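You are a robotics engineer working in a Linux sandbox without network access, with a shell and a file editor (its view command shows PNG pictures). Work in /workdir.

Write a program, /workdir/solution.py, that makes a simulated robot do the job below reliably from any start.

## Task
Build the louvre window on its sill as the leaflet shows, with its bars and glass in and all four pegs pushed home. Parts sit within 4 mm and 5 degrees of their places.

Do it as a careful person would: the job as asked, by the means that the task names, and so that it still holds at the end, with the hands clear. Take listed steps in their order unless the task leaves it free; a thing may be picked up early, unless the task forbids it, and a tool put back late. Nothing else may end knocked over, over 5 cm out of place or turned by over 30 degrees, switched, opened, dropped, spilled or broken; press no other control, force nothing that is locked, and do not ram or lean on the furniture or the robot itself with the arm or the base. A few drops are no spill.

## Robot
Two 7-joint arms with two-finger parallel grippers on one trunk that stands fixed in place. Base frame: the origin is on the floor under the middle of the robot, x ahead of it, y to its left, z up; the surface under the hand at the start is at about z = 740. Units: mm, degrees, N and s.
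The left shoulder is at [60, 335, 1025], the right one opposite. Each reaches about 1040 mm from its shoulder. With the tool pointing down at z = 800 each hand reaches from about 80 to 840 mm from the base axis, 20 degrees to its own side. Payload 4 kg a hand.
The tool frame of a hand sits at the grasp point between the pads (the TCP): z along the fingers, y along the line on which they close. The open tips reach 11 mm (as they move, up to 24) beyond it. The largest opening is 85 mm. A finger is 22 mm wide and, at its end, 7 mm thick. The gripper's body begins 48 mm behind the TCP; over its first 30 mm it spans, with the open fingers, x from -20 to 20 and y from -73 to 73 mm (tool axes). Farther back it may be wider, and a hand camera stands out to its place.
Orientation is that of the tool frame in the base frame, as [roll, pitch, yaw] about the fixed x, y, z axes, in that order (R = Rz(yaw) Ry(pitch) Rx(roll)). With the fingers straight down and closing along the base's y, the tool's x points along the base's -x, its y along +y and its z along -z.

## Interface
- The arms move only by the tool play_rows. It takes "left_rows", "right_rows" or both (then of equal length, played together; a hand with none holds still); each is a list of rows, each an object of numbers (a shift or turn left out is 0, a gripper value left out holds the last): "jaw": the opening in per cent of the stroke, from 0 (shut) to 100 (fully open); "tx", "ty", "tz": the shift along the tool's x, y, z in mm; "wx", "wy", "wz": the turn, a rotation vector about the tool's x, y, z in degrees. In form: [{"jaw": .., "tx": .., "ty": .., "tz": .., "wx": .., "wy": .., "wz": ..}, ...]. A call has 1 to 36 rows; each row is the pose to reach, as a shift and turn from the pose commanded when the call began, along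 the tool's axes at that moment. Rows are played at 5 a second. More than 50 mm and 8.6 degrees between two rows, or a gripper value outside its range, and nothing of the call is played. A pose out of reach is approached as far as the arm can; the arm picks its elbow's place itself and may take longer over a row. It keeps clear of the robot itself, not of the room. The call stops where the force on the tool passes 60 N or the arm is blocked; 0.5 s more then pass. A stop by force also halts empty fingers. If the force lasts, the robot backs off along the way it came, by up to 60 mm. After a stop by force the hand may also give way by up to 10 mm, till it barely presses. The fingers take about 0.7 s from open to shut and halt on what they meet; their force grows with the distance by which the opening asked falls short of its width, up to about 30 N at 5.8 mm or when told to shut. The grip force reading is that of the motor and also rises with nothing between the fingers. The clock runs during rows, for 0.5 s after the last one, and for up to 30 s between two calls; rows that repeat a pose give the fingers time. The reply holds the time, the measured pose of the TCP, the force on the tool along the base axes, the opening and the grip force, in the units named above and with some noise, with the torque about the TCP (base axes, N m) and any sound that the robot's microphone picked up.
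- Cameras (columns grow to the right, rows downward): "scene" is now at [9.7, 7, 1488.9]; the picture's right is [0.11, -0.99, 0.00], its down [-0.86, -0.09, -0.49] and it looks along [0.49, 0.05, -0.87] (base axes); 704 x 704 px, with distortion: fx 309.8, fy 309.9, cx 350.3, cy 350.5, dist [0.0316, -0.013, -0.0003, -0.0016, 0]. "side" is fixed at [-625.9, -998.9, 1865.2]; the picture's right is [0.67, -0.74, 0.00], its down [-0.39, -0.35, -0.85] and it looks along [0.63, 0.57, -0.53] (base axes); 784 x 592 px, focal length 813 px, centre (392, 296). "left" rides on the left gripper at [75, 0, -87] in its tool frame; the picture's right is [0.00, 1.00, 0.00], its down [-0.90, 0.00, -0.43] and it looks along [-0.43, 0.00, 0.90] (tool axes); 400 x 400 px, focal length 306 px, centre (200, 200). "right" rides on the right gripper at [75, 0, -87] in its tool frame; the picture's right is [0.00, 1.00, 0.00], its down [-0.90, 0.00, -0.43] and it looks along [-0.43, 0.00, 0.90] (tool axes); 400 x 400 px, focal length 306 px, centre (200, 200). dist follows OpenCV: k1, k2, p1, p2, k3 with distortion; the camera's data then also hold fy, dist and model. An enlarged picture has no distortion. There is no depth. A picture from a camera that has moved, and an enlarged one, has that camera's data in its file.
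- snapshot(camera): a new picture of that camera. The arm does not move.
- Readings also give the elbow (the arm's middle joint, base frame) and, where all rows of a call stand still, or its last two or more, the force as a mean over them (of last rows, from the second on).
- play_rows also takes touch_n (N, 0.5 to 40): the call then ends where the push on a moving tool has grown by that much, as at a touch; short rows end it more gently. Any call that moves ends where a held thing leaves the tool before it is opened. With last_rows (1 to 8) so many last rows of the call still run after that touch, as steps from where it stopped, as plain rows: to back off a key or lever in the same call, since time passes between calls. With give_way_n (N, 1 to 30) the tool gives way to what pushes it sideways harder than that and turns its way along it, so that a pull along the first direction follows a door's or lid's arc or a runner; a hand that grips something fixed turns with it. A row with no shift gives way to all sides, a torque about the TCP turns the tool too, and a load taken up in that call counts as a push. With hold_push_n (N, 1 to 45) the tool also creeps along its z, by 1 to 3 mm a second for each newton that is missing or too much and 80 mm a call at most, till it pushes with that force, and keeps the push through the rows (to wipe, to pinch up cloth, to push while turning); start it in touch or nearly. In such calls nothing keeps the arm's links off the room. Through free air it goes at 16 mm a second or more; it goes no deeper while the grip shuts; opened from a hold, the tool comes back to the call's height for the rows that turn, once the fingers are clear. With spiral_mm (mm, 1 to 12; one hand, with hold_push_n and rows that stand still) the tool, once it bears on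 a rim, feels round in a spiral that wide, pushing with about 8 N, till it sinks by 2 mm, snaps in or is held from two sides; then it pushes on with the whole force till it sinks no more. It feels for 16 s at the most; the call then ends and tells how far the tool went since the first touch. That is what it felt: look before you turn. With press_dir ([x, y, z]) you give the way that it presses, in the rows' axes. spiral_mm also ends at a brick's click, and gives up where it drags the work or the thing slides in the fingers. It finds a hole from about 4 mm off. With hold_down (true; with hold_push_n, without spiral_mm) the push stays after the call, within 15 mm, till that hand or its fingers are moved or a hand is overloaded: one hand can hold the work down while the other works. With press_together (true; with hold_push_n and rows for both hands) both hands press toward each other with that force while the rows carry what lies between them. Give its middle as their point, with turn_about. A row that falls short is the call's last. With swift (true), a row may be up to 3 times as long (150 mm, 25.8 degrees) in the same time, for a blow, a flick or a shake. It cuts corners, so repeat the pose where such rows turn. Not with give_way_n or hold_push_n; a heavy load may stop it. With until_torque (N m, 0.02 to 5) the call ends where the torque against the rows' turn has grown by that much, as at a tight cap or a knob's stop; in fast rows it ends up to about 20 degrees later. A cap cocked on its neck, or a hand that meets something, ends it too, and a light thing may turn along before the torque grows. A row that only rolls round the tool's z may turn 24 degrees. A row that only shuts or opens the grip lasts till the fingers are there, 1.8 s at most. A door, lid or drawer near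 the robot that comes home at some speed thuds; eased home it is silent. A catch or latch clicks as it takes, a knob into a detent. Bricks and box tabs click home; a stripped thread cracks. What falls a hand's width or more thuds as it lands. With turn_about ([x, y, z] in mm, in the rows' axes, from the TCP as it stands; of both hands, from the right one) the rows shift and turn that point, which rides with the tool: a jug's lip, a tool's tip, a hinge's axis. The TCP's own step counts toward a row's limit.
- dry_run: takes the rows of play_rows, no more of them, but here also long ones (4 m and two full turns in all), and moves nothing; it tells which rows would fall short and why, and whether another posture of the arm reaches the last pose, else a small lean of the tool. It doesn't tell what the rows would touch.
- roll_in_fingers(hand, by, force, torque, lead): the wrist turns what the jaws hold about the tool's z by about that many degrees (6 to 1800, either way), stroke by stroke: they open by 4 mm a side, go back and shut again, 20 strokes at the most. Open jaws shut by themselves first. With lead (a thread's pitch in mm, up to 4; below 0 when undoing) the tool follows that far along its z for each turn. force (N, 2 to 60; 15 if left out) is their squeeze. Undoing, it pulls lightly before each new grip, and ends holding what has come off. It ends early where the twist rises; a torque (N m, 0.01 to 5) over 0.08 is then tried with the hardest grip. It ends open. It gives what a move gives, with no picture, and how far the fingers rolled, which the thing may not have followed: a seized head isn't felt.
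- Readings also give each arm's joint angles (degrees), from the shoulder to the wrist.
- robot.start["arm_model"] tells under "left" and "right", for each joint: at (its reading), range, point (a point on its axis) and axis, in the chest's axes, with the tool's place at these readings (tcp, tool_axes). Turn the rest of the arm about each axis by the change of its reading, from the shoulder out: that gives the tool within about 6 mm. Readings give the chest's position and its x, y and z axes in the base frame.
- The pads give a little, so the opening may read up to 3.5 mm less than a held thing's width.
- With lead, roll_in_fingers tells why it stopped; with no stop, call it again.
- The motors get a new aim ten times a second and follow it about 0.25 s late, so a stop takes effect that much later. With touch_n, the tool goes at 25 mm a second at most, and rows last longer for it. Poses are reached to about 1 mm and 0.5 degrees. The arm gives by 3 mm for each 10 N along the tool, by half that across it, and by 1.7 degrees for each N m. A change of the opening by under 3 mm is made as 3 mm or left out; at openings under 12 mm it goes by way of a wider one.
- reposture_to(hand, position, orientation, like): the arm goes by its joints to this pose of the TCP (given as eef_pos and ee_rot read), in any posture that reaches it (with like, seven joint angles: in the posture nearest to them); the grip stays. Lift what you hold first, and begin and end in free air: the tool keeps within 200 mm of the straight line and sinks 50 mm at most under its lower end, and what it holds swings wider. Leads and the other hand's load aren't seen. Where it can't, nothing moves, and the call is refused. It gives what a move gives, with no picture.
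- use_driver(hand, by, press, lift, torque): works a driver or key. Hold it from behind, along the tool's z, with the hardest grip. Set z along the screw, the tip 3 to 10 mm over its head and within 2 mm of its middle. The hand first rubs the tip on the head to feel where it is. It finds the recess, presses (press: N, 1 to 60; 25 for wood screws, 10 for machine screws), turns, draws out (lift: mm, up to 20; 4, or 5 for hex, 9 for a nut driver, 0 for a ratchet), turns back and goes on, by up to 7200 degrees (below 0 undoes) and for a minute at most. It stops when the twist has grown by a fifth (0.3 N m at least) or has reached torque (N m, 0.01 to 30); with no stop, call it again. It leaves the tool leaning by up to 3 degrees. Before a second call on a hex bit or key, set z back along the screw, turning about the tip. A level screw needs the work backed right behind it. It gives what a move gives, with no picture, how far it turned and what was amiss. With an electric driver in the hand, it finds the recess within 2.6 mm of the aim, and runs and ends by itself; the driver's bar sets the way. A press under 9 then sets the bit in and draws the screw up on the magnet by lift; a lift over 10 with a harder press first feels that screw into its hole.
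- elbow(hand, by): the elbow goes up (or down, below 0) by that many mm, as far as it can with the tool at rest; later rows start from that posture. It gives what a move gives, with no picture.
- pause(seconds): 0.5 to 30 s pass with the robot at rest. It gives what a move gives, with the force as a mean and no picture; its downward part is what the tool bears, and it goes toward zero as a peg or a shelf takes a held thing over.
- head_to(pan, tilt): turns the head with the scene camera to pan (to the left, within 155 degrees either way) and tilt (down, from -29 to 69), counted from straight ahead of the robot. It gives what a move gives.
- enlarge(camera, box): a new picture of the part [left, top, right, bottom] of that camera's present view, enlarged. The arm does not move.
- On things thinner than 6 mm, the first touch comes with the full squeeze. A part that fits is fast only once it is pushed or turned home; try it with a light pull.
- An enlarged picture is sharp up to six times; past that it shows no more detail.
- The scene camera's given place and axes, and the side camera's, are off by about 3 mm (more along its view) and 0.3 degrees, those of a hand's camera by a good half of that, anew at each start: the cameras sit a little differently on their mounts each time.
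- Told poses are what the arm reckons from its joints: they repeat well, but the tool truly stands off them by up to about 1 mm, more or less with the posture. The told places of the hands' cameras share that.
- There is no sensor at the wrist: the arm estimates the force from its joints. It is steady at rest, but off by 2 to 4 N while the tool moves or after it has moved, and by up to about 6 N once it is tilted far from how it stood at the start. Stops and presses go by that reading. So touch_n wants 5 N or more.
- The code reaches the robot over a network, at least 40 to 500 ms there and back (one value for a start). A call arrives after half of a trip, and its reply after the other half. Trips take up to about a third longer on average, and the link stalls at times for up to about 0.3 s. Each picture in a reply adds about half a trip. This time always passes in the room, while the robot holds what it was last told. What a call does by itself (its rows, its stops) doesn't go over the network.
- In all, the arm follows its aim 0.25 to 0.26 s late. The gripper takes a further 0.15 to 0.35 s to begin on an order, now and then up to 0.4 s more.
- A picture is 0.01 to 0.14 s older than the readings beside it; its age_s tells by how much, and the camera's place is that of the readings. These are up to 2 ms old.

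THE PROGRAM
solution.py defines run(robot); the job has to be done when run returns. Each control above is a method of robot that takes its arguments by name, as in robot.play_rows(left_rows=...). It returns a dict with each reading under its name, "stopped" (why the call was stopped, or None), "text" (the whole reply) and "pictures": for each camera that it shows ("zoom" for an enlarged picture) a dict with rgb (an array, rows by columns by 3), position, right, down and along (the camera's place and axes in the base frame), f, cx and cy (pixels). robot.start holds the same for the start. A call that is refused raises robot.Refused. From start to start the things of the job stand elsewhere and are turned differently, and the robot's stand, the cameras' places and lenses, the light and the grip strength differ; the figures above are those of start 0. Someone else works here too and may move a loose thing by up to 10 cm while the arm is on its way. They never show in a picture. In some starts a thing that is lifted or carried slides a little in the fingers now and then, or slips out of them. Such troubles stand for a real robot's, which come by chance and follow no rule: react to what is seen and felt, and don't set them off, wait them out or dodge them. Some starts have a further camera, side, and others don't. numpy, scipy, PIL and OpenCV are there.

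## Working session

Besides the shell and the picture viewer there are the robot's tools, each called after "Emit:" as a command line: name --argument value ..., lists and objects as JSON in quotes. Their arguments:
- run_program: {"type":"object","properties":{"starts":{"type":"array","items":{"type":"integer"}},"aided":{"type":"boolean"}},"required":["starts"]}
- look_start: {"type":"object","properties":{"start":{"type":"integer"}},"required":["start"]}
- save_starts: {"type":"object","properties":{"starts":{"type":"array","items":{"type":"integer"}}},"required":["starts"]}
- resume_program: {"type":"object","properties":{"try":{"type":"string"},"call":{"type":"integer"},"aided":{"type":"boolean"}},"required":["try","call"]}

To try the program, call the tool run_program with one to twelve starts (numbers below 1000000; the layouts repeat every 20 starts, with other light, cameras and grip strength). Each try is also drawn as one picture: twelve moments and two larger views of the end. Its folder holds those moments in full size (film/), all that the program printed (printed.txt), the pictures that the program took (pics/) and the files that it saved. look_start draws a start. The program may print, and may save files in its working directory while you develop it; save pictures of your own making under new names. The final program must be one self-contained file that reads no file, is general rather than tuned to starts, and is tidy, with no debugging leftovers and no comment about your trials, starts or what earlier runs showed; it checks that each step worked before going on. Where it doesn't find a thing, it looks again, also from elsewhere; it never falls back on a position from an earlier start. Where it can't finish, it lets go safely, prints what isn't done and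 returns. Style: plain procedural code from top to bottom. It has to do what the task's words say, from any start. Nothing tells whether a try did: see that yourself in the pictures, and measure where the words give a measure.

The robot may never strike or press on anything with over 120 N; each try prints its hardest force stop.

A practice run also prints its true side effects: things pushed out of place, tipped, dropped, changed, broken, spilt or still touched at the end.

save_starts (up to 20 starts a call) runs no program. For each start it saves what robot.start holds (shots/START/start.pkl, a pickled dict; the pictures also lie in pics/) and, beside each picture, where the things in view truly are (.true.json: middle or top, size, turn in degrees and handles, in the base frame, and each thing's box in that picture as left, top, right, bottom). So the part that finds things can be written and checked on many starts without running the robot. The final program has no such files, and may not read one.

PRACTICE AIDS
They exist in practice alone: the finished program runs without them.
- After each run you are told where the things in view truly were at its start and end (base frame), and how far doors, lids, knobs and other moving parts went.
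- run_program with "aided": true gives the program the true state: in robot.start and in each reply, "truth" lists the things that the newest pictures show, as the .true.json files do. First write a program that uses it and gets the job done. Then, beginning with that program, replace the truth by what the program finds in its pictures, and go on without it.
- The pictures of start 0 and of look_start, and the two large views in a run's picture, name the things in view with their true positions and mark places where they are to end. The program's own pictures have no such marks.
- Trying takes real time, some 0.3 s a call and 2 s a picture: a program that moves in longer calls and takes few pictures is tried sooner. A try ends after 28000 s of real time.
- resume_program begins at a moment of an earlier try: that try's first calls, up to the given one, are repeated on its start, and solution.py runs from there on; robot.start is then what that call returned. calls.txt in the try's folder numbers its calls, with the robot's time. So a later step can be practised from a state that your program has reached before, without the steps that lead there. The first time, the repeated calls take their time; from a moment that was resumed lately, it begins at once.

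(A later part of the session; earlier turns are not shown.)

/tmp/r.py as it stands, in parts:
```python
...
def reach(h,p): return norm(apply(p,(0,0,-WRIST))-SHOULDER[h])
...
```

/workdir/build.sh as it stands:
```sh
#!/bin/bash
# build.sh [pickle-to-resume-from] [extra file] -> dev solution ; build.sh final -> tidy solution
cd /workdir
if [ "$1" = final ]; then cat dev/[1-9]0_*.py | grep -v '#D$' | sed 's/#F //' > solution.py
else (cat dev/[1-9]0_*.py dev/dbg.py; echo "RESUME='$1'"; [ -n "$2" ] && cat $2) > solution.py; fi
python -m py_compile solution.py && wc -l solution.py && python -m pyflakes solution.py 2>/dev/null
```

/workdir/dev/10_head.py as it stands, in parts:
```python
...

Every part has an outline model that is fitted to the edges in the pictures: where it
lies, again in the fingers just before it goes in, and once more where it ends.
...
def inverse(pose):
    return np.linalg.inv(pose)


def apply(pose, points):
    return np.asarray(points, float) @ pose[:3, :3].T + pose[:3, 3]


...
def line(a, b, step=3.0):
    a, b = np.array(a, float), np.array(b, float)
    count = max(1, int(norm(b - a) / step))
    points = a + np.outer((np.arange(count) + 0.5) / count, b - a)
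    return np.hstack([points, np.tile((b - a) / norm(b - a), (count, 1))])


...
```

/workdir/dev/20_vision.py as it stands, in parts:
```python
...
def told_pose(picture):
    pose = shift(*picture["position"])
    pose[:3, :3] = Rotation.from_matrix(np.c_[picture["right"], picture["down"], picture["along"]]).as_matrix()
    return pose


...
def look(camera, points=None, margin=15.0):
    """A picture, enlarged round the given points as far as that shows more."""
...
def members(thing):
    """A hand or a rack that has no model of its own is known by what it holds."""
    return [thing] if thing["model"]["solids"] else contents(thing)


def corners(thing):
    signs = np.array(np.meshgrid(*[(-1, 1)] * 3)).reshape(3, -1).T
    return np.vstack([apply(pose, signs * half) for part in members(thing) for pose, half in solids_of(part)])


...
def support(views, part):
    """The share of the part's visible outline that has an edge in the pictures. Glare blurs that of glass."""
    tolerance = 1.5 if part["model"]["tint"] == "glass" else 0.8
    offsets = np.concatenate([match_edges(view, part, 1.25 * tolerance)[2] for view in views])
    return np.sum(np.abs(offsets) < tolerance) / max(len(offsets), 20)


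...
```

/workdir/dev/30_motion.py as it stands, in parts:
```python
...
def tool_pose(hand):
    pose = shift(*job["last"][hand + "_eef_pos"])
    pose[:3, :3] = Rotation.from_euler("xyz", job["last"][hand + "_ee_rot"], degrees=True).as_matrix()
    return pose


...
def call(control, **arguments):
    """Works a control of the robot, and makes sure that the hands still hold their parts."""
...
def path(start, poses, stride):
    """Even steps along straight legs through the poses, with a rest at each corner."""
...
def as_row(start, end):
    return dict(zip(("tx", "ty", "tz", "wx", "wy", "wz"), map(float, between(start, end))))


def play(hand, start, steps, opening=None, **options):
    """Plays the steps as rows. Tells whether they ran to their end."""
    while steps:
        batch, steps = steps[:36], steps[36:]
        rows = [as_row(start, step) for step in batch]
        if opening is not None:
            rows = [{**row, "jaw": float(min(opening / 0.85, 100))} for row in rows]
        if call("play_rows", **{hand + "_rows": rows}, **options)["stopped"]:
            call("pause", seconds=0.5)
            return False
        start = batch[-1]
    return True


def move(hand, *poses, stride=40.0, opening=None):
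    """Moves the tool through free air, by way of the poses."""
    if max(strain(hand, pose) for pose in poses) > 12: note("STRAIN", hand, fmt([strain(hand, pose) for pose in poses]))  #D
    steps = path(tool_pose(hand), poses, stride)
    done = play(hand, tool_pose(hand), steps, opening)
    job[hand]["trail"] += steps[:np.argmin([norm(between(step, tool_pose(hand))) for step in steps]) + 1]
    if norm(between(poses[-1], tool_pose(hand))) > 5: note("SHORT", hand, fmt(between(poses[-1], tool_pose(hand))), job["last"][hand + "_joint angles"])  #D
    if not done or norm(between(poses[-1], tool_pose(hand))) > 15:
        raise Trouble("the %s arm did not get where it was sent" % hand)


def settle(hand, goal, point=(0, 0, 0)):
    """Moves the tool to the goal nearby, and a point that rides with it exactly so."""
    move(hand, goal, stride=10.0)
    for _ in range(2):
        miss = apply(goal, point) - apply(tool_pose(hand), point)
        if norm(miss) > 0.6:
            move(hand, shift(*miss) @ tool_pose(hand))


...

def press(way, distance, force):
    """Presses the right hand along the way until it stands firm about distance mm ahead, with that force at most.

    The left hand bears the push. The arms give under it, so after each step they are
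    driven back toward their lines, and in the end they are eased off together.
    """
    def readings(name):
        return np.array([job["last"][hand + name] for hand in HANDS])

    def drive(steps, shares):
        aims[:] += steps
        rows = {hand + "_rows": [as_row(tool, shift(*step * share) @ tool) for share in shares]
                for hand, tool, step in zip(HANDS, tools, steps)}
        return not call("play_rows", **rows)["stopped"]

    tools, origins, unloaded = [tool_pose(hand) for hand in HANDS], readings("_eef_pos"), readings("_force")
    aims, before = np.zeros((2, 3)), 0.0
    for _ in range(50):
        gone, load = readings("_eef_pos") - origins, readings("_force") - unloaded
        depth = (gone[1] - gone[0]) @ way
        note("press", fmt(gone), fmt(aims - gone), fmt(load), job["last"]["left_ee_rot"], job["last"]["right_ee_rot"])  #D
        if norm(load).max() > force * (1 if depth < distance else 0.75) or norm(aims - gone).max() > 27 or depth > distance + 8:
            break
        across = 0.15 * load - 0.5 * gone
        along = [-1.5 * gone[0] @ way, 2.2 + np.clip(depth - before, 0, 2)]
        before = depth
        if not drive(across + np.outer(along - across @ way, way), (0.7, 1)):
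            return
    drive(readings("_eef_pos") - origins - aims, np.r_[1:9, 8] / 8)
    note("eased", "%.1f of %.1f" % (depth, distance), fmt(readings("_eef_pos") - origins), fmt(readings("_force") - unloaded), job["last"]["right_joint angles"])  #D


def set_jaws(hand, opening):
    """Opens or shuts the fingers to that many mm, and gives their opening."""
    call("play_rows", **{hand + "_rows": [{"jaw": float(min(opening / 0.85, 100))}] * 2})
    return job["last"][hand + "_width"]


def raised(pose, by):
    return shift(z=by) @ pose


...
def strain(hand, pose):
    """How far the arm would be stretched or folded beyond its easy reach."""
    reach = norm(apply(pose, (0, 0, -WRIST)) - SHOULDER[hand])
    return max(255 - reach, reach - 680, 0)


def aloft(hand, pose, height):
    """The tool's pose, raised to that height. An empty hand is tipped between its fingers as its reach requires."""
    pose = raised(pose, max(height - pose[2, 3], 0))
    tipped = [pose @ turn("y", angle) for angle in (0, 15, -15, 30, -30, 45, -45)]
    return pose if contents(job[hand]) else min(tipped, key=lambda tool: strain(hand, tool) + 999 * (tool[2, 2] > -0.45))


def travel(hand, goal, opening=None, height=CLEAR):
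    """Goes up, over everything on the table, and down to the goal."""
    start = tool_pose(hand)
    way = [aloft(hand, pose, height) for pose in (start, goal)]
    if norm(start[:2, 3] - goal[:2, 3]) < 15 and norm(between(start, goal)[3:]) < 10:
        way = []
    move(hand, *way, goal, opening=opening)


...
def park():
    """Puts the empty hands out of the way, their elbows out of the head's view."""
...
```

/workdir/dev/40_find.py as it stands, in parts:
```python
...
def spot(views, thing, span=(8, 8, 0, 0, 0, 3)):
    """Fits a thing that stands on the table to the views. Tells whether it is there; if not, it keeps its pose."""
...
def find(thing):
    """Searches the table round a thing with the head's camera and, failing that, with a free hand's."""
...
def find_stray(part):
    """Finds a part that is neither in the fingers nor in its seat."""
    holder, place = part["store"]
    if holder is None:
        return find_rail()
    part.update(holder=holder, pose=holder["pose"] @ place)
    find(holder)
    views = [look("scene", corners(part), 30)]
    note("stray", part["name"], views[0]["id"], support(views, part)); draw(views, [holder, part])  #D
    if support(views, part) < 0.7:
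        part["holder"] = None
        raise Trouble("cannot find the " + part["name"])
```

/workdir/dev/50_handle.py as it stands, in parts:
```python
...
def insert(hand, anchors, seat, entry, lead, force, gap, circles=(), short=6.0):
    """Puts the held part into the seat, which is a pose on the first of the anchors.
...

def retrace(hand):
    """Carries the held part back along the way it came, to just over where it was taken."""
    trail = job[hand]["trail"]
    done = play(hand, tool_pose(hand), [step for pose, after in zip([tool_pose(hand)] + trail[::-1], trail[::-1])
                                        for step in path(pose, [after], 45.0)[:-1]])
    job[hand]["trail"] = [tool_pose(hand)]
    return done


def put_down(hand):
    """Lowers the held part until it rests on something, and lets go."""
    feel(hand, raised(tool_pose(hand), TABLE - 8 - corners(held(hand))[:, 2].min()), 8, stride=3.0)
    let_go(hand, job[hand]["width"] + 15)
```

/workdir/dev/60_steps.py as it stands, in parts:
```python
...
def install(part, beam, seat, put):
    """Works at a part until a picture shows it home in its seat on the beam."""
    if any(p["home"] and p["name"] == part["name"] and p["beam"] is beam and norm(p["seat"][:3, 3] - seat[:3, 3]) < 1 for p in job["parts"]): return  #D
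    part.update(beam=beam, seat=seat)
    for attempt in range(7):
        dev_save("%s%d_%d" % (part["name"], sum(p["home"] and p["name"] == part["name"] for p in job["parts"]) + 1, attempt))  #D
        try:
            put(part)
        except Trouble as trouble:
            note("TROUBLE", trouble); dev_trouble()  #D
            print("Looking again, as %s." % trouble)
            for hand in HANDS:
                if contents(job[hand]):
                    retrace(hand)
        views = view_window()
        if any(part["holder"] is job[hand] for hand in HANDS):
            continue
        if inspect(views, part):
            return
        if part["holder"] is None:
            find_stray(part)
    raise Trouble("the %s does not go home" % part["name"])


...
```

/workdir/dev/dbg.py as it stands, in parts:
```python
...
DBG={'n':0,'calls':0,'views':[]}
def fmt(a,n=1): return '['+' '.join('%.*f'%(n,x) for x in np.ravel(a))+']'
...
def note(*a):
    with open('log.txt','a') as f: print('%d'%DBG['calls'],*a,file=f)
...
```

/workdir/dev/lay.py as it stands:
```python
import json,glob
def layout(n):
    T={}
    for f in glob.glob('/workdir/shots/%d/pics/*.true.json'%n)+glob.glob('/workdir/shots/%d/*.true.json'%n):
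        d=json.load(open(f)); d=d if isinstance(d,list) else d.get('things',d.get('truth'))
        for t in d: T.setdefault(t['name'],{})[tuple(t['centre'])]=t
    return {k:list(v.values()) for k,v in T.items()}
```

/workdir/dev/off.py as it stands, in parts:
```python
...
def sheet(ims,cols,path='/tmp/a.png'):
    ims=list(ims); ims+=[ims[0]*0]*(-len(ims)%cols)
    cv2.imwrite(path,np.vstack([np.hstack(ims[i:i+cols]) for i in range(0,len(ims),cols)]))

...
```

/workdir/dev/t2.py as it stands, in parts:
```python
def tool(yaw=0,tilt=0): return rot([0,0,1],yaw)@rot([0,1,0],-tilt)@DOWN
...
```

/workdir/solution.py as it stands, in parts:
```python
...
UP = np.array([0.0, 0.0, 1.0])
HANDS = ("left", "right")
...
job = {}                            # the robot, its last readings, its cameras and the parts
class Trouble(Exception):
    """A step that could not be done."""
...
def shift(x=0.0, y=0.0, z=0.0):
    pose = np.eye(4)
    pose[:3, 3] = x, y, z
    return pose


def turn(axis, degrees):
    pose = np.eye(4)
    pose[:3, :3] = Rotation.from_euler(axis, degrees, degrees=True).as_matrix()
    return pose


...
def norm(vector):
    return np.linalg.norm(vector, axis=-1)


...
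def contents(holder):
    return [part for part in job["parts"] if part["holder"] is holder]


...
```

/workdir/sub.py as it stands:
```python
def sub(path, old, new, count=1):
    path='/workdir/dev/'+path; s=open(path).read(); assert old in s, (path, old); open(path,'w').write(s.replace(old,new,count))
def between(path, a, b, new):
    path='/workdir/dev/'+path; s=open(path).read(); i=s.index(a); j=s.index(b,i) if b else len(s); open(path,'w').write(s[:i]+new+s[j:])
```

```bash
cd /workdir && cp -r dev bak2 && cat > /tmp/e.py <<'E'
import sys; sys.path.insert(0,'/workdir')
from sub import *
sub('20_vision.py', '''1.5 if part["model"]["tint"] == "glass" else 0.8''', '''1.5 if members(part)[0]["model"]["tint"] == "glass" else 0.8''')
between('30_motion.py', 'def move(hand', 'def settle(', '''def follow(hand, steps, opening=None):
    """Plays the steps through free air, going on past one that lies a little out of reach. Tells whether it got there."""
    for _ in range(4):
        steps = path(tool_pose(hand), steps[:1], 45.0)[:-2] + steps
        done = play(hand, tool_pose(hand), steps, opening)
        misses = np.array([norm(between(step, tool_pose(hand))) for step in steps])
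        job[hand]["trail"] += steps[:misses.argmin() + 1]
        if misses[-1] > 5: note("SHORT", hand, fmt(between(steps[-1], tool_pose(hand))), job["last"][hand + "_joint angles"], DBG["reply"]["text"].count("out of reach"))  #D
        if done or misses.min() > 45 or "out of reach" not in job["last"]["text"]:
            return done
        steps = steps[misses.argmin() + 2:] or steps[-1:]
    return False


def move(hand, *poses, stride=40.0, opening=None):
    """Moves the tool through free air, by way of the poses."""
    if max(strain(hand, pose) for pose in poses) > 12: note("STRAIN", hand, fmt([strain(hand, pose) for pose in poses]))  #D
    follow(hand, path(tool_pose(hand), poses, stride), opening)
    if norm(between(poses[-1], tool_pose(hand))) > 15:
        raise Trouble("the %s arm did not get where it was sent" % hand)


''')
sub('30_motion.py', '''        if call("play_rows", **{hand + "_rows": rows}, **options)["stopped"]:
            call("pause", seconds=0.5)
            return False
''', '''        reply = call("play_rows", **{hand + "_rows": rows}, **options)
        if reply["stopped"]:
            call("pause", seconds=0.5)
        if reply["stopped"] or "out of reach" in reply["text"]:
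            return False
''')
between('30_motion.py', 'def press(', 'def set_jaws(', '''def press(way, distance, force):
    """Presses the right hand along the way until it stands firm about distance mm ahead, with that force at most.

    The left hand bears the push. The arms give under it, so after each step they are driven back
    toward their lines, and in the end they are eased off together. What sticks is rocked from side to side.
    """
    def readings(name):
        return np.array([job["last"][hand + name] for hand in HANDS])

    def drive(steps, shares, rocking=0.0):
        aims[:] += steps
        shifts = np.multiply.outer(shares, steps)
        shifts[:, 1] += rocking
        rows = {hand + "_rows": [as_row(tools[i], shift(*step) @ tools[i]) for step in shifts[:, i]] for i, hand in enumerate(HANDS)}
        return not call("play_rows", **rows)["stopped"]

    tools, origins, unloaded = [tool_pose(hand) for hand in HANDS], readings("_eef_pos"), readings("_force")
    phase = np.arange(1, 13) * np.pi / 6
    figure = 5 * np.outer(np.sin(phase), np.cross(UP, way)) + 3 * np.outer(np.sin(2 * phase), UP)
    aims, before = np.zeros((2, 3)), 0.0
    for _ in range(50):
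        gone, load = readings("_eef_pos") - origins, readings("_force") - unloaded
        depth = (gone[1] - gone[0]) @ way
        note("press", fmt(gone), fmt(aims - gone), fmt(load), job["last"]["left_ee_rot"], job["last"]["right_ee_rot"])  #D
        if norm(load).max() > force * (1 if depth < distance else 0.75) or norm(aims - gone).max() > 36 or depth > distance + 8:
            break
        across = 0.15 * load - 0.5 * gone
        along = [-1.5 * gone[0] @ way, 2.2 + np.clip(depth - before, 0, 2)]
        stuck = depth - before < 0.7 and norm(load[1]) > 20
        before = depth
        if not drive(across + np.outer(along - across @ way, way), *((np.ones(12), figure) if stuck else ([0.7, 1],))):
            return
    drive(readings("_eef_pos") - origins - aims, np.r_[1:9, 8] / 8)
    note("eased", "%.1f of %.1f" % (depth, distance), fmt(readings("_eef_pos") - origins), fmt(readings("_force") - unloaded), job["last"]["right_joint angles"])  #D


''')
between('30_motion.py', 'def aloft(', 'def travel(', '''def aloft(hand, pose, height):
    """The tool's pose, raised to that height. Unless it bears a large part, it is tipped as its reach requires."""
    pose = raised(pose, max(height - pose[2, 3], 0))
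    if any(part["name"] != "peg" for part in contents(job[hand])):
        return pose
    tipped = [pose @ turn("y", angle) for angle in (0, 15, -15, 30, -30)]
    tipped += [shift(*pose[:3, 3]) @ turn("y", -angle) @ shift(*-pose[:3, 3]) @ pose for angle in (10, 20, 30)]
    tipped += [pose @ turn("y", angle) for angle in (45, -45)]
    return min(tipped, key=lambda tool: strain(hand, tool) + 999 * (tool[2, 2] > -0.45))


''')
between('50_handle.py', 'def retrace(', 'def put_down(', '''def retrace(hand):
    """Carries the held part back along the way it came, to just over where it was taken."""
    trail = job[hand]["trail"][::-1]
    follow(hand, [step for pose, after in zip([tool_pose(hand)] + trail, trail) for step in path(pose, [after], 45.0)[:-1]])
    job[hand]["trail"] = [tool_pose(hand)]


''')
sub('60_steps.py', '''            for hand in HANDS:
                if contents(job[hand]):
                    retrace(hand)
        views''', '''            park()
            for hand in HANDS:
                if contents(job[hand]):
                    retrace(hand)
        views''')
sub('40_find.py', '''    find(holder)
    views = [look("scene", corners(part), 30)]
''', '''    views = [look("scene", corners(holder), 30)]
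    spot(views, holder)
    views = [look("scene", corners(part), 30)]
''')
open('/workdir/dev/dbg.py','a').write('''_next_peg=next_peg
def next_peg():
    for p in job['pegs']:
        if 'seat' in p and not p['home']: return p
    return _next_peg()
''')
E
python /tmp/e.py && cat > /tmp/hook.py <<'E'
_install=install
def install(part,beam,seat,put):
    _install(part,beam,seat,put)
    if part['name']=='peg' and sum(p['home'] for p in job['pegs'])>=2: raise Trouble('END OF TEST')
E
./build.sh runs/035_start40/job_peg1_6.pkl /tmp/hook.py; grep -n "RESUME=" solution.py
```

```text
1373 solution.py
1369:RESUME='runs/035_start40/job_peg1_6.pkl'
```

```bash
cd /workdir && ./build.sh /workdir/runs/035_start40/job_peg1_6.pkl /tmp/hook.py
```

```text
1373 solution.py
```

Emit:
resume_program --try "035_start40" --call 362

```text
start 40: the program ran to its end; ended at 985 s after 107 calls; force stops 0; side effects: none; picture: runs/036_start40/film.png
truly, at the start (base frame, mm): window sill middle [533.0, 62.0, 760.0], turned -93.0 degrees; left jamb middle [460.0, 317.0, 885.0], turned -95.0 degrees; right jamb middle [581.0, 319.0, 885.0], turned -95.0 degrees; burglar bar middle [413.0, -220.0, 875.0], turned -87.0 degrees; burglar bar middle [456.0, -213.0, 875.0], turned -87.0 degrees; burglar bar middle [497.0, -215.0, 875.0], turned -87.0 degrees; burglar bar middle [539.0, -208.0, 875.0], turned -87.0 degrees; burglar bar middle [581.0, -210.0, 875.0], turned -87.0 degrees; glass blade middle [579.0, 511.0, 788.0], turned 15.0 degrees; glass blade middle [589.0, 476.0, 788.0], turned 15.0 degrees; glass blade middle [598.0, 441.0, 788.0], turned 15.0 degrees; head rail middle [393.0, 63.0, 756.0], turned -90.0 degrees; frame peg middle [627.0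, -328.0, 763.0], turned -115.0 degrees; frame peg middle [613.0, -356.0, 763.0], turned -115.0 degrees; frame peg middle [600.0, -385.0, 763.0], turned -115.0 degrees; frame peg middle [586.0, -414.0, 763.0], turned -115.0 degrees
truly, at the end (base frame, mm): window sill middle [540.0, 62.0, 760.0], turned -93.0 degrees; left jamb middle [514.0, 196.0, 885.0], turned -93.0 degrees; right jamb middle [499.0, -68.0, 885.0], turned -94.0 degrees; burglar bar middle [531.0, 151.0, 877.0], turned -82.0 degrees; burglar bar middle [529.0, 107.0, 877.0], turned -80.0 degrees; burglar bar middle [524.0, 63.0, 877.0], turned -83.0 degrees; burglar bar middle [522.0, 22.0, 877.0], turned -84.0 degrees; burglar bar middle [522.0, -25.0, 877.0], turned -84.0 degrees; glass blade middle [579.0, 511.0, 788.0], turned 15.0 degrees; glass blade middle [589.0, 476.0, 788.0], turned 15.0 degrees; glass blade middle [598.0, 441.0, 788.0], turned 15.0 degrees; head rail middle [335.0, 66.0, 756.0], turned -93.0 degrees; frame peg middle [625.0, -329.0, 763.0], turned -115.0 degrees; frame peg middle [612.0, -358.0, 763.0], turned -115.0 degrees; frame peg middle [487.0, -73.0, 765.0], turned -93.0 degrees; frame peg middle [501.0, 204.0, 765.0], turned -94.0 degrees
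Stopping, as END OF TEST.
Not in place: head rail, glass blade, glass blade, glass blade, peg, peg.
```

```bash
cd /workdir && grep 'press \|eased\|inspect\|backed\|lined\|TROUBLE' runs/036_start40/log.txt | cut -c1-170
```

```text
6 backed [12.0 0.3 -2.8] [2.7 -1.0 -1.0] [-0.7, 55.2, -28.2, 75.2, 27.9, 56.6, 62.2] [403.9, 340.0, 1268.0]
9 press [0.0 0.0 0.0 0.0 0.0 0.0] [0.0 0.0 0.0 0.0 0.0 0.0] [0.0 0.0 0.0 0.0 0.0 0.0] [179.8, 0.2, -94.8] [159.4, 19.1, 168.4]
10 press [0.0 0.0 0.0 2.6 0.3 0.4] [0.0 0.0 0.0 -0.4 -0.5 -0.4] [0.0 0.0 0.1 0.0 0.5 0.2] [179.8, 0.2, -94.8] [159.4, 19.1, 168.3]
11 press [0.0 0.0 0.0 6.6 -0.2 0.6] [-0.0 0.0 0.0 -0.2 -0.5 -0.8] [0.1 0.0 0.1 0.4 -0.3 0.5] [179.8, 0.2, -94.8] [159.4, 19.1, 168.4]
12 press [0.0 0.0 0.0 8.8 -0.3 -0.3] [0.0 0.0 0.0 1.7 -0.9 -0.1] [0.2 0.0 -0.1 -2.2 0.1 1.6] [179.8, 0.2, -94.8] [159.4, 19.0, 168.5]
13 press [0.0 0.0 0.0 9.1 -0.3 -0.4] [0.0 0.0 0.0 5.6 -1.4 0.4] [0.5 0.0 -0.2 -6.0 -0.1 1.6] [179.9, 0.2, -94.8] [159.4, 18.7, 168.7]
14 press [0.4 -0.1 0.1 9.6 0.0 -0.2] [-0.4 0.1 -0.1 7.6 -2.2 0.6] [1.7 0.6 0.0 -9.4 -1.2 1.4] [179.9, 0.2, -94.9] [159.6, 18.5, 168.9]
15 press [1.0 -0.4 0.3 10.1 0.0 -0.2] [-1.6 0.6 -0.4 9.3 -3.1 0.9] [3.5 -1.0 0.7 -10.4 1.2 0.6] [-179.9, 0.1, -94.9] [159.4, 18.4, 169.0]
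16 press [1.0 -0.4 0.4 10.4 -0.3 -0.2] [-3.1 0.8 -0.5 11.2 -3.3 1.1] [5.1 -0.9 0.5 -13.3 -0.5 1.6] [-179.8, 0.1, -94.9] [159.5, 18.2, 169.1]
17 press [1.0 -0.4 0.5 10.5 -0.3 -0.2] [-4.7 1.0 -0.7 13.5 -4.0 1.5] [8.5 -1.1 -1.0 -15.5 -0.4 2.2] [-179.4, 0.0, -94.9] [159.5, 18.1, 169.3]
18 press [1.0 -0.4 0.5 10.6 -0.3 -0.1] [-6.2 1.2 -1.1 15.7 -4.6 1.8] [10.9 -2.4 -1.8 -17.0 0.4 1.1] [-179.3, -0.1, -95.0] [159.5, 17.9, 169.5]
19 press [0.9 -0.4 0.6 10.7 -0.3 -0.1] [-7.6 1.2 -1.8 17.8 -5.2 2.0] [14.3 -2.6 -1.5 -20.3 -0.1 1.8] [-179.0, -0.1, -95.0] [159.5, 17.6, 169.6]
20 press [1.5 -0.5 0.6 12.5 -2.3 -0.5] [-9.6 1.4 -2.3 18.4 -3.9 2.7] [18.1 -3.7 -2.5 -21.7 -1.6 1.8] [-178.8, -0.2, -95.0] [160.0, 17.3, 169.8]
21 press [1.4 -0.5 0.7 13.0 -1.3 -0.3] [-11.8 1.4 -3.1 21.4 -5.0 3.1] [21.3 -4.2 -2.1 -25.2 -1.9 2.5] [-178.5, -0.2, -95.0] [160.0, 17.1, 170.0]
22 press [1.0 -0.2 0.8 14.4 -2.2 0.1] [-13.6 1.1 -3.8 22.7 -4.8 3.2] [25.1 -4.0 -1.8 -24.8 -2.4 3.6] [-178.2, -0.2, -95.0] [160.0, 17.0, 170.1]
23 press [1.0 -0.2 0.8 14.8 -0.7 0.2] [-15.1 1.0 -4.5 26.4 -6.7 3.6] [27.0 -4.2 -1.3 -27.6 -0.7 2.2] [-178.0, -0.2, -94.9] [159.9, 16.7, 170.4]
24 press [0.5 0.3 0.9 19.9 -2.3 0.3] [-16.2 0.4 -5.2 23.7 -6.0 3.7] [27.7 -2.3 -1.8 -26.0 -1.1 2.8] [-178.0, -0.2, -94.9] [160.0, 17.0, 170.2]
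25 press [0.5 0.3 0.9 20.2 -1.1 0.3] [-16.9 0.2 -5.9 27.6 -7.6 4.0] [27.7 -2.4 -0.5 -29.2 -0.3 2.9] [-178.0, -0.2, -94.9] [159.9, 16.7, 170.4]
26 press [0.2 0.4 0.9 26.2 -4.8 0.8] [-17.3 -0.0 -6.4 23.9 -4.7 3.8] [28.5 -2.2 0.7 -26.1 -2.1 4.3] [-177.9, -0.2, -94.9] [160.0, 17.0, 170.2]
27 press [0.2 0.4 0.9 27.7 -1.5 1.0] [-17.6 -0.2 -6.8 26.7 -7.6 3.8] [28.4 -2.2 0.7 -27.4 -0.4 3.0] [-177.9, -0.2, -94.9] [159.9, 16.7, 170.3]
28 press [0.2 0.4 0.9 27.9 -1.5 1.1] [-17.8 -0.4 -7.1 29.9 -8.6 3.7] [28.4 -2.2 0.6 -30.6 -0.7 3.3] [-177.8, -0.2, -94.9] [159.9, 16.5, 170.5]
29 press [0.2 0.4 1.0 34.8 -4.9 1.9] [-18.1 -0.6 -7.6 25.3 -6.2 2.8] [28.7 -0.9 2.7 -28.3 -2.3 4.2] [-177.8, -0.1, -94.9] [160.0, 16.9, 170.2]
30 press [0.2 0.4 1.0 37.0 -3.4 2.1] [-18.4 -0.6 -7.7 27.3 -7.6 2.3] [28.8 -0.8 2.7 -30.2 -0.8 5.0] [-177.7, -0.1, -94.9] [159.8, 16.8, 170.4]
31 press [0.2 0.4 1.0 37.6 -3.1 2.1] [-18.6 -0.5 -7.8 30.9 -8.5 2.0] [29.0 -0.9 2.4 -35.7 -2.8 6.8] [-177.7, -0.1, -94.9] [159.9, 16.5, 170.7]
32 eased 37.6 of 36.8 [0.5 0.4 0.5 36.1 -2.6 1.3] [1.3 0.1 0.8 -0.8 0.7 0.2] [42.2, 53.8, -27.1, 89.0, 70.7, 30.6, 57.9]
37 inspect peg 37 [-1.8 0.4 -0.1 0.0 -0.0 -0.0] [1.00]
49 backed [11.7 -1.0 -2.3] [0.8 0.7 0.8] [22.5, 64.1, -28.1, 54.4, 18.8, 60.5, 51.3] [411.1, 190.9, 1211.1]
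53 lined [0.05 0.55 -0.12] [0.23 -0.03 0.04] [23.6, 40.9, -32.1, 119.7, 67.9, 33.8, 66.6]
55 press [0.0 0.0 0.0 0.0 0.0 0.0] [0.0 0.0 0.0 0.0 0.0 0.0] [0.0 0.0 0.0 0.0 0.0 0.0] [-180.0, -10.1, -94.5] [179.6, 13.8, 175.2]
56 press [0.0 0.0 0.0 -0.1 0.0 0.0] [0.0 0.0 0.0 2.3 -0.2 0.0] [0.1 -0.2 -0.2 -4.7 -0.6 1.7] [-180.0, -10.1, -94.5] [179.6, 13.8, 175.2]
57 press [0.0 0.0 0.0 0.0 -0.1 0.3] [-0.0 -0.0 -0.0 4.4 -0.4 -0.0] [0.3 -0.2 -0.6 -8.5 -0.5 2.4] [-180.0, -10.1, -94.5] [179.7, 13.5, 175.3]
58 press [0.0 0.0 0.0 0.1 -0.1 0.4] [-0.0 -0.1 -0.1 6.6 -0.7 0.1] [0.3 -0.2 -0.5 -11.4 0.1 1.8] [-180.0, -10.1, -94.5] [179.7, 13.4, 175.4]
59 press [1.2 0.2 -0.1 1.6 -0.2 -0.2] [-1.2 -0.3 -0.1 7.4 -0.9 0.7] [2.3 0.0 -0.5 -13.0 -0.3 1.8] [-179.9, -10.1, -94.5] [179.8, 13.3, 175.3]
60 press [1.9 0.4 0.1 2.9 -0.4 -0.3] [-3.7 -0.5 -0.3 8.6 -1.0 1.2] [5.8 -1.7 -1.8 -15.7 -0.1 2.1] [-179.6, -10.1, -94.4] [179.7, 13.2, 175.5]
61 eased 1.1 of 0.0 [1.9 0.4 0.0 2.8 -0.3 -0.4] [0.1 -0.2 0.4 0.3 -0.3 -0.9] [21.6, 41.8, -32.4, 117.7, 66.8, 34.2, 70.3]
67 inspect peg 67 [-42.1 1.2 -0.0 0.0 -0.0 -1.0] [0.77 1.00]
73 backed [11.9 -0.8 -3.0] [2.3 -1.1 0.2] [22.9, 64.0, -27.0, 54.1, 18.5, 60.2, 51.0] [410.0, 189.1, 1212.0]
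76 press [0.0 0.0 0.0 0.0 0.0 0.0] [0.0 0.0 0.0 0.0 0.0 0.0] [0.0 0.0 0.0 0.0 0.0 0.0] [-179.6, -9.7, -94.0] [-180.0, 20.0, 176.4]
77 press [0.0 0.0 0.0 2.1 0.1 0.1] [0.0 0.0 0.0 0.1 -0.2 -0.1] [0.1 0.0 0.1 -0.5 0.4 0.0] [-179.6, -9.7, -94.0] [180.0, 19.9, 176.4]
78 press [0.0 0.0 0.0 6.1 -0.9 -0.1] [0.0 0.0 0.0 0.3 0.4 0.1] [0.1 0.0 0.2 -1.0 -0.3 0.0] [-179.6, -9.7, -94.0] [180.0, 19.9, 176.3]
79 press [-0.1 0.0 0.1 6.6 -0.5 -0.5] [0.1 0.0 -0.1 4.0 -0.1 0.5] [0.0 0.0 0.1 -6.3 -0.1 -0.1] [-179.6, -9.7, -94.0] [-180.0, 19.5, 176.6]
80 press [0.8 0.5 0.3 8.3 0.0 -1.1] [-0.7 -0.5 -0.3 5.0 -0.8 1.3] [2.5 -0.3 0.1 -8.8 -0.3 -0.3] [-179.5, -9.7, -94.0] [-180.0, 19.3, 176.6]
81 press [2.1 0.7 0.5 9.8 -0.3 -0.9] [-3.1 -0.9 -0.6 6.5 -1.1 1.6] [4.8 0.4 -2.7 -11.5 0.3 -0.4] [-179.3, -9.8, -93.9] [180.0, 19.1, 176.7]
82 press [2.1 0.8 0.6 9.9 -0.8 -1.3] [-6.2 -1.1 -1.4 8.8 -1.0 2.4] [8.4 -0.5 -2.3 -13.4 0.5 -0.8] [-179.0, -9.8, -93.8] [180.0, 18.9, 176.8]
83 press [2.0 0.8 0.7 11.7 -1.1 -0.9] [-9.2 -1.4 -2.1 9.4 -0.8 2.6] [14.9 -2.6 -3.3 -15.2 0.5 -0.9] [-178.6, -9.9, -93.7] [-179.9, 18.7, 176.8]
84 press [2.0 0.8 0.7 14.4 -0.7 -0.6] [-12.1 -1.9 -3.0 10.8 -1.4 2.6] [18.4 -2.9 -3.1 -18.0 1.5 -0.5] [-178.3, -9.9, -93.8] [-179.9, 18.6, 176.9]
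85 press [2.0 0.9 0.8 14.8 -0.8 -1.6] [-15.1 -2.5 -3.9 14.6 -1.6 3.8] [21.9 -2.4 -4.0 -24.2 0.6 -1.3] [-178.1, -9.9, -93.7] [-179.8, 18.1, 177.1]
86 press [-0.1 0.9 1.0 21.2 -2.1 -1.1] [-15.9 -3.0 -5.1 10.8 -0.7 3.9] [22.5 -3.6 0.7 -16.8 -0.9 -2.6] [-178.0, -9.9, -93.8] [-179.8, 18.5, 176.8]
87 press [-0.1 0.9 1.0 21.8 -0.7 -1.2] [-15.8 -3.8 -5.5 14.3 -2.4 4.2] [22.4 -2.3 1.0 -22.9 0.3 -2.9] [-178.0, -9.9, -93.7] [-179.9, 18.1, 177.0]
88 press [-0.1 0.9 1.0 26.2 -3.4 -1.3] [-15.6 -4.4 -5.8 12.6 -0.4 4.4] [22.4 -2.0 1.1 -18.7 -1.6 -3.6] [-178.0, -9.9, -93.7] [-179.7, 18.3, 176.9]
89 press [-0.1 0.9 1.0 27.3 -2.2 -1.2] [-15.4 -4.9 -6.2 15.7 -1.4 4.4] [19.4 0.6 3.4 -23.5 -0.7 -3.6] [-178.1, -9.9, -93.7] [-179.8, 17.9, 177.1]
90 press [-0.1 0.9 1.0 29.4 -2.7 -1.3] [-15.1 -5.1 -6.2 16.8 -1.3 4.6] [19.4 0.6 3.5 -26.1 -0.9 -3.0] [-178.1, -9.9, -93.7] [-179.7, 17.8, 177.1]
91 press [0.4 1.1 1.0 32.7 -3.0 -1.8] [-15.4 -5.5 -6.1 17.7 -1.3 5.3] [20.2 1.3 3.0 -27.9 -1.0 -1.7] [-178.1, -9.9, -93.7] [-179.7, 17.7, 177.1]
92 press [0.5 1.0 1.0 37.9 -3.4 -0.8] [-16.0 -5.5 -6.2 16.7 -1.1 4.9] [20.2 2.4 3.3 -26.7 -1.3 -2.3] [-178.1, -9.9, -93.7] [-179.7, 17.8, 177.1]
93 press [1.4 1.3 0.9 39.4 -3.6 -1.2] [-17.5 -5.7 -6.1 19.4 -1.2 5.4] [23.0 0.9 1.6 -30.7 -1.4 -0.9] [-177.9, -9.9, -93.7] [-179.7, 17.5, 177.2]
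94 press [-0.7 0.5 1.3 49.2 -4.9 2.0] [-17.4 -5.1 -6.7 12.4 -0.1 2.7] [23.5 -1.5 2.1 -19.1 -1.2 0.3] [-177.9, -9.9, -93.7] [-179.8, 18.4, 176.9]
95 press [-0.7 0.5 1.3 49.4 -4.8 1.9] [-16.4 -5.4 -7.0 16.5 0.0 1.8] [21.6 0.2 3.6 -26.7 -3.4 4.2] [-178.0, -9.9, -93.7] [-179.6, 18.1, 176.9]
96 press [-0.2 0.5 1.4 50.2 -4.3 0.7] [-15.8 -5.5 -7.2 18.0 -0.6 2.7] [20.3 0.8 3.9 -27.6 -2.2 3.1] [-178.0, -9.8, -93.7] [-179.7, 17.9, 177.1]
97 press [1.5 1.0 1.3 51.8 -4.4 1.0] [-17.1 -5.9 -7.3 18.9 -0.8 2.5] [21.1 2.0 1.1 -29.8 -2.3 3.8] [-177.9, -9.8, -93.7] [-179.7, 17.8, 177.1]
98 press [1.7 1.1 1.4 52.1 -4.3 0.9] [-19.5 -5.9 -7.8 20.8 -1.2 2.7] [25.8 0.2 -0.6 -32.6 -2.7 5.1] [-177.6, -9.8, -93.7] [-179.6, 17.6, 177.1]
99 eased 50.6 of 48.1 [1.9 1.0 1.2 50.7 -4.1 0.2] [2.6 -0.3 -2.2 -1.1 0.5 -2.3] [21.4, 42.6, -32.6, 118.5, 78.6, 36.7, 61.4]
104 inspect peg 104 [0.3 0.2 0.0 0.0 0.0 -0.0] [1.00]
```

```bash
cd /workdir/dev && cat > /tmp/t.py <<'E'
exec(open('/workdir/dev/off.py').read())
from lay import layout
ims=[]
for n in range(20):
    s=pickle.load(open('/workdir/shots/%d/start.pkl'%n,'rb')); p=s['pictures']['scene']
    P=told_pose(p); X,Y=np.meshgrid(np.arange(1100,100,-4.),np.arange(750,-750,-4.),indexing='ij')
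    pts=np.stack([X,Y,X*0+740],-1); c=apply(inverse(P),pts); uv=c[...,:2]/c[...,2:]*p['f']+[p['cx'],p['cy']]
    im=cv2.remap(np.ascontiguousarray(p['rgb'][...,::-1]),uv[...,0].astype('f4'),uv[...,1].astype('f4'),1)
    for x in(200,300,400): cv2.line(im,(0,int((1100-x)/4)),(375,int((1100-x)/4)),(0,0,255),1)
    L=layout(n); s=L['window sill'][0]; cv2.putText(im,'%d sill %d %.0f'%(n,s['centre'][0],s['yaw']+90),(3,15),0,.5,(0,255,255),1)
    ims.append(im)
sheet(ims,5)
E
python /tmp/t.py
```

```text
Traceback (most recent call last):
  File "/tmp/t.py", line 2, in <module>
    from lay import layout
ModuleNotFoundError: No module named 'lay'
```

View /tmp/a.png

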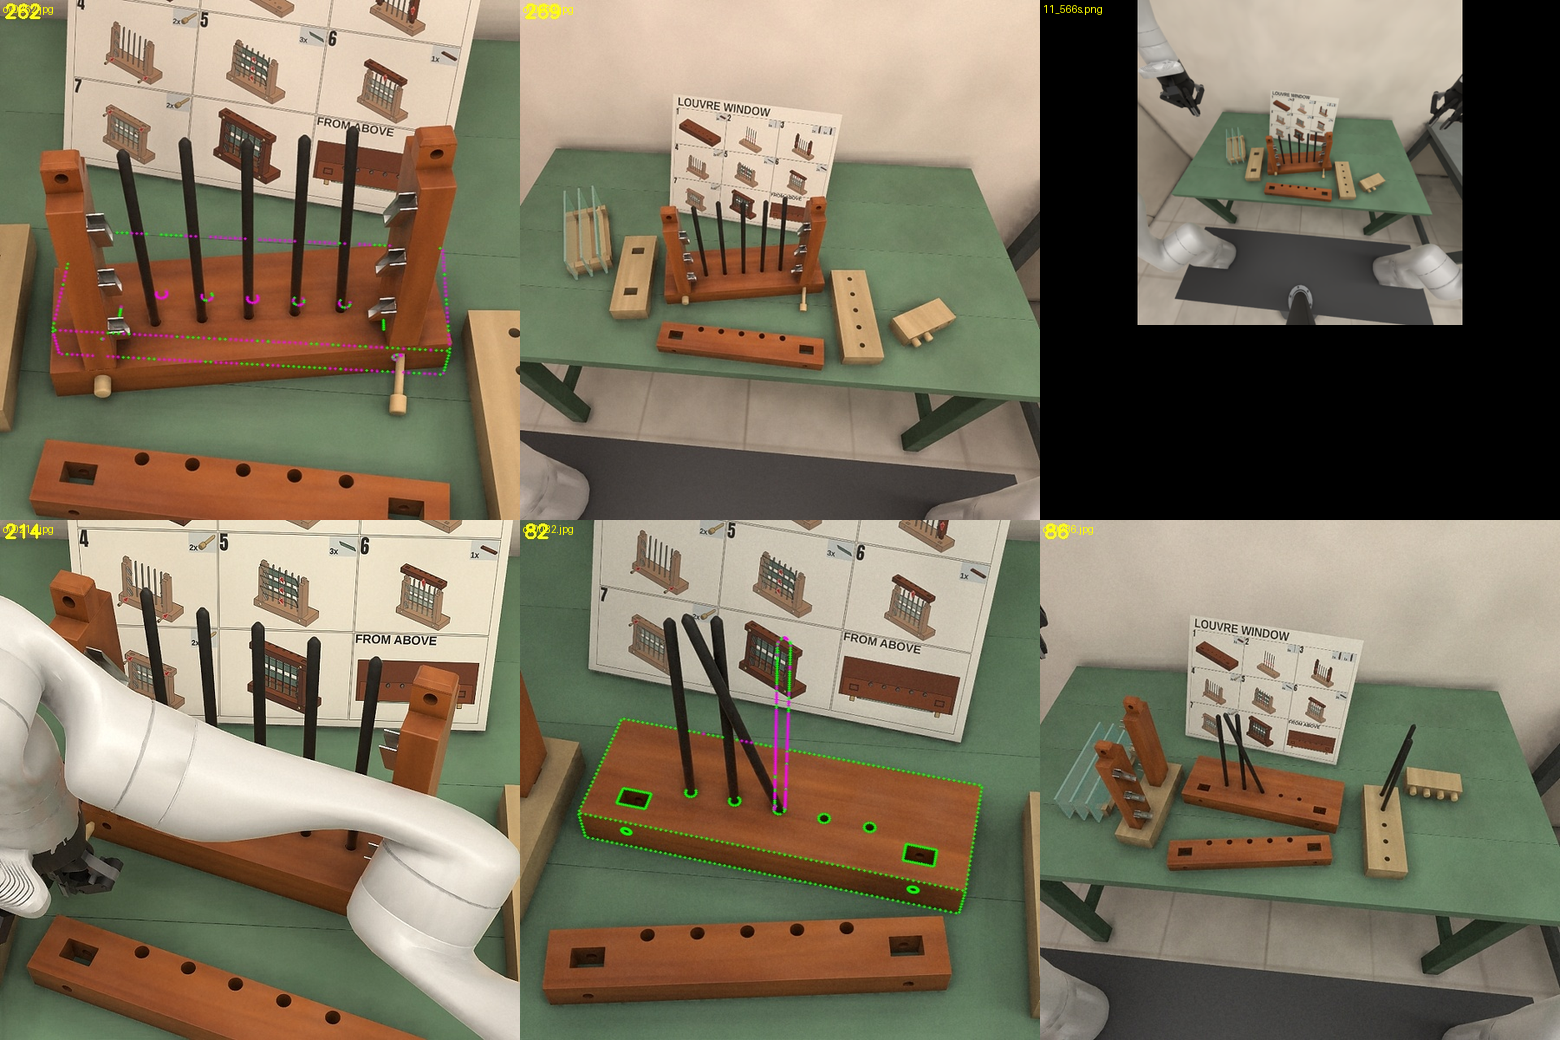

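```bash
cd /workdir/dev && PYTHONPATH=/workdir/dev python /tmp/t.py
```

```text
Traceback (most recent call last):
  File "/tmp/t.py", line 1, in <module>
    exec(open('/workdir/dev/off.py').read())
    ~~~~^^^^^^^^^^^^^^^^^^^^^^^^^^^^^^^^^^^^
  File "<string>", line 3, in <module>
  File "lib", line 8, in <module>
    im=cv2.remap(np.ascontiguousarray(p['rgb'][...,::-1]),uv[...,0].astype('f4'),uv[...,1].astype('f4'),1)
    ^^^^^^
ModuleNotFoundError: No module named 'cv2'
```

View /tmp/a.png

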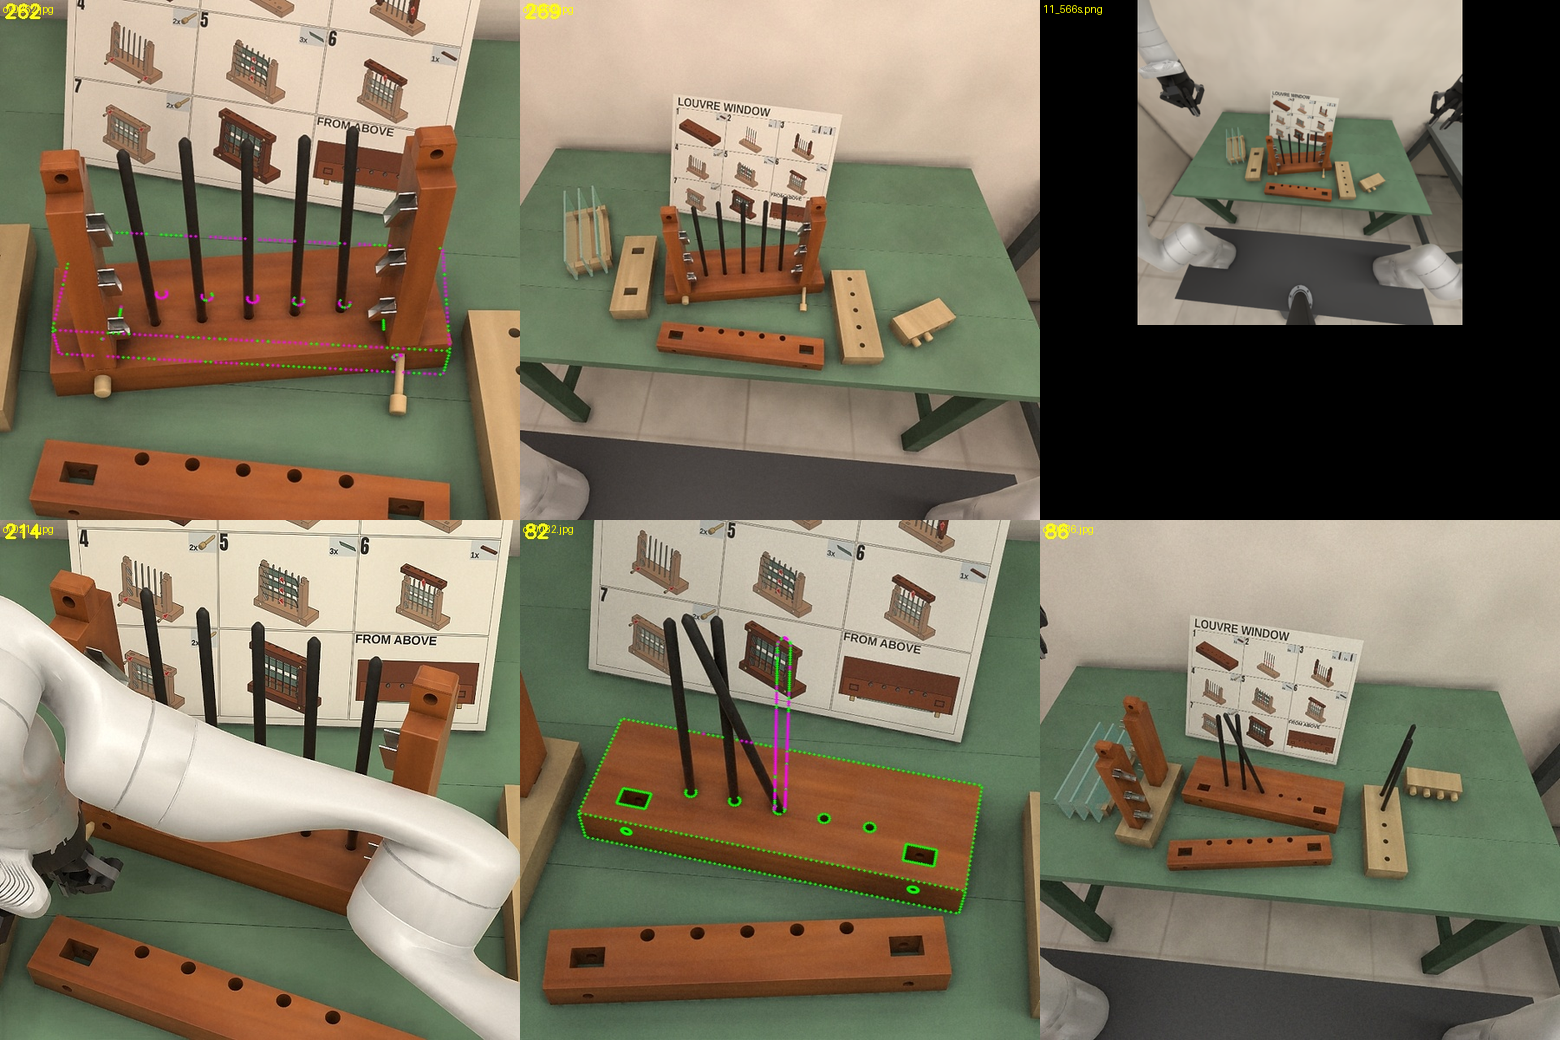

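```bash
cd /workdir/dev && sed -i '1i import sys; sys.path.insert(0,"/workdir/dev")' off.py && python /tmp/t.py && echo ok
```

```text
ok
```

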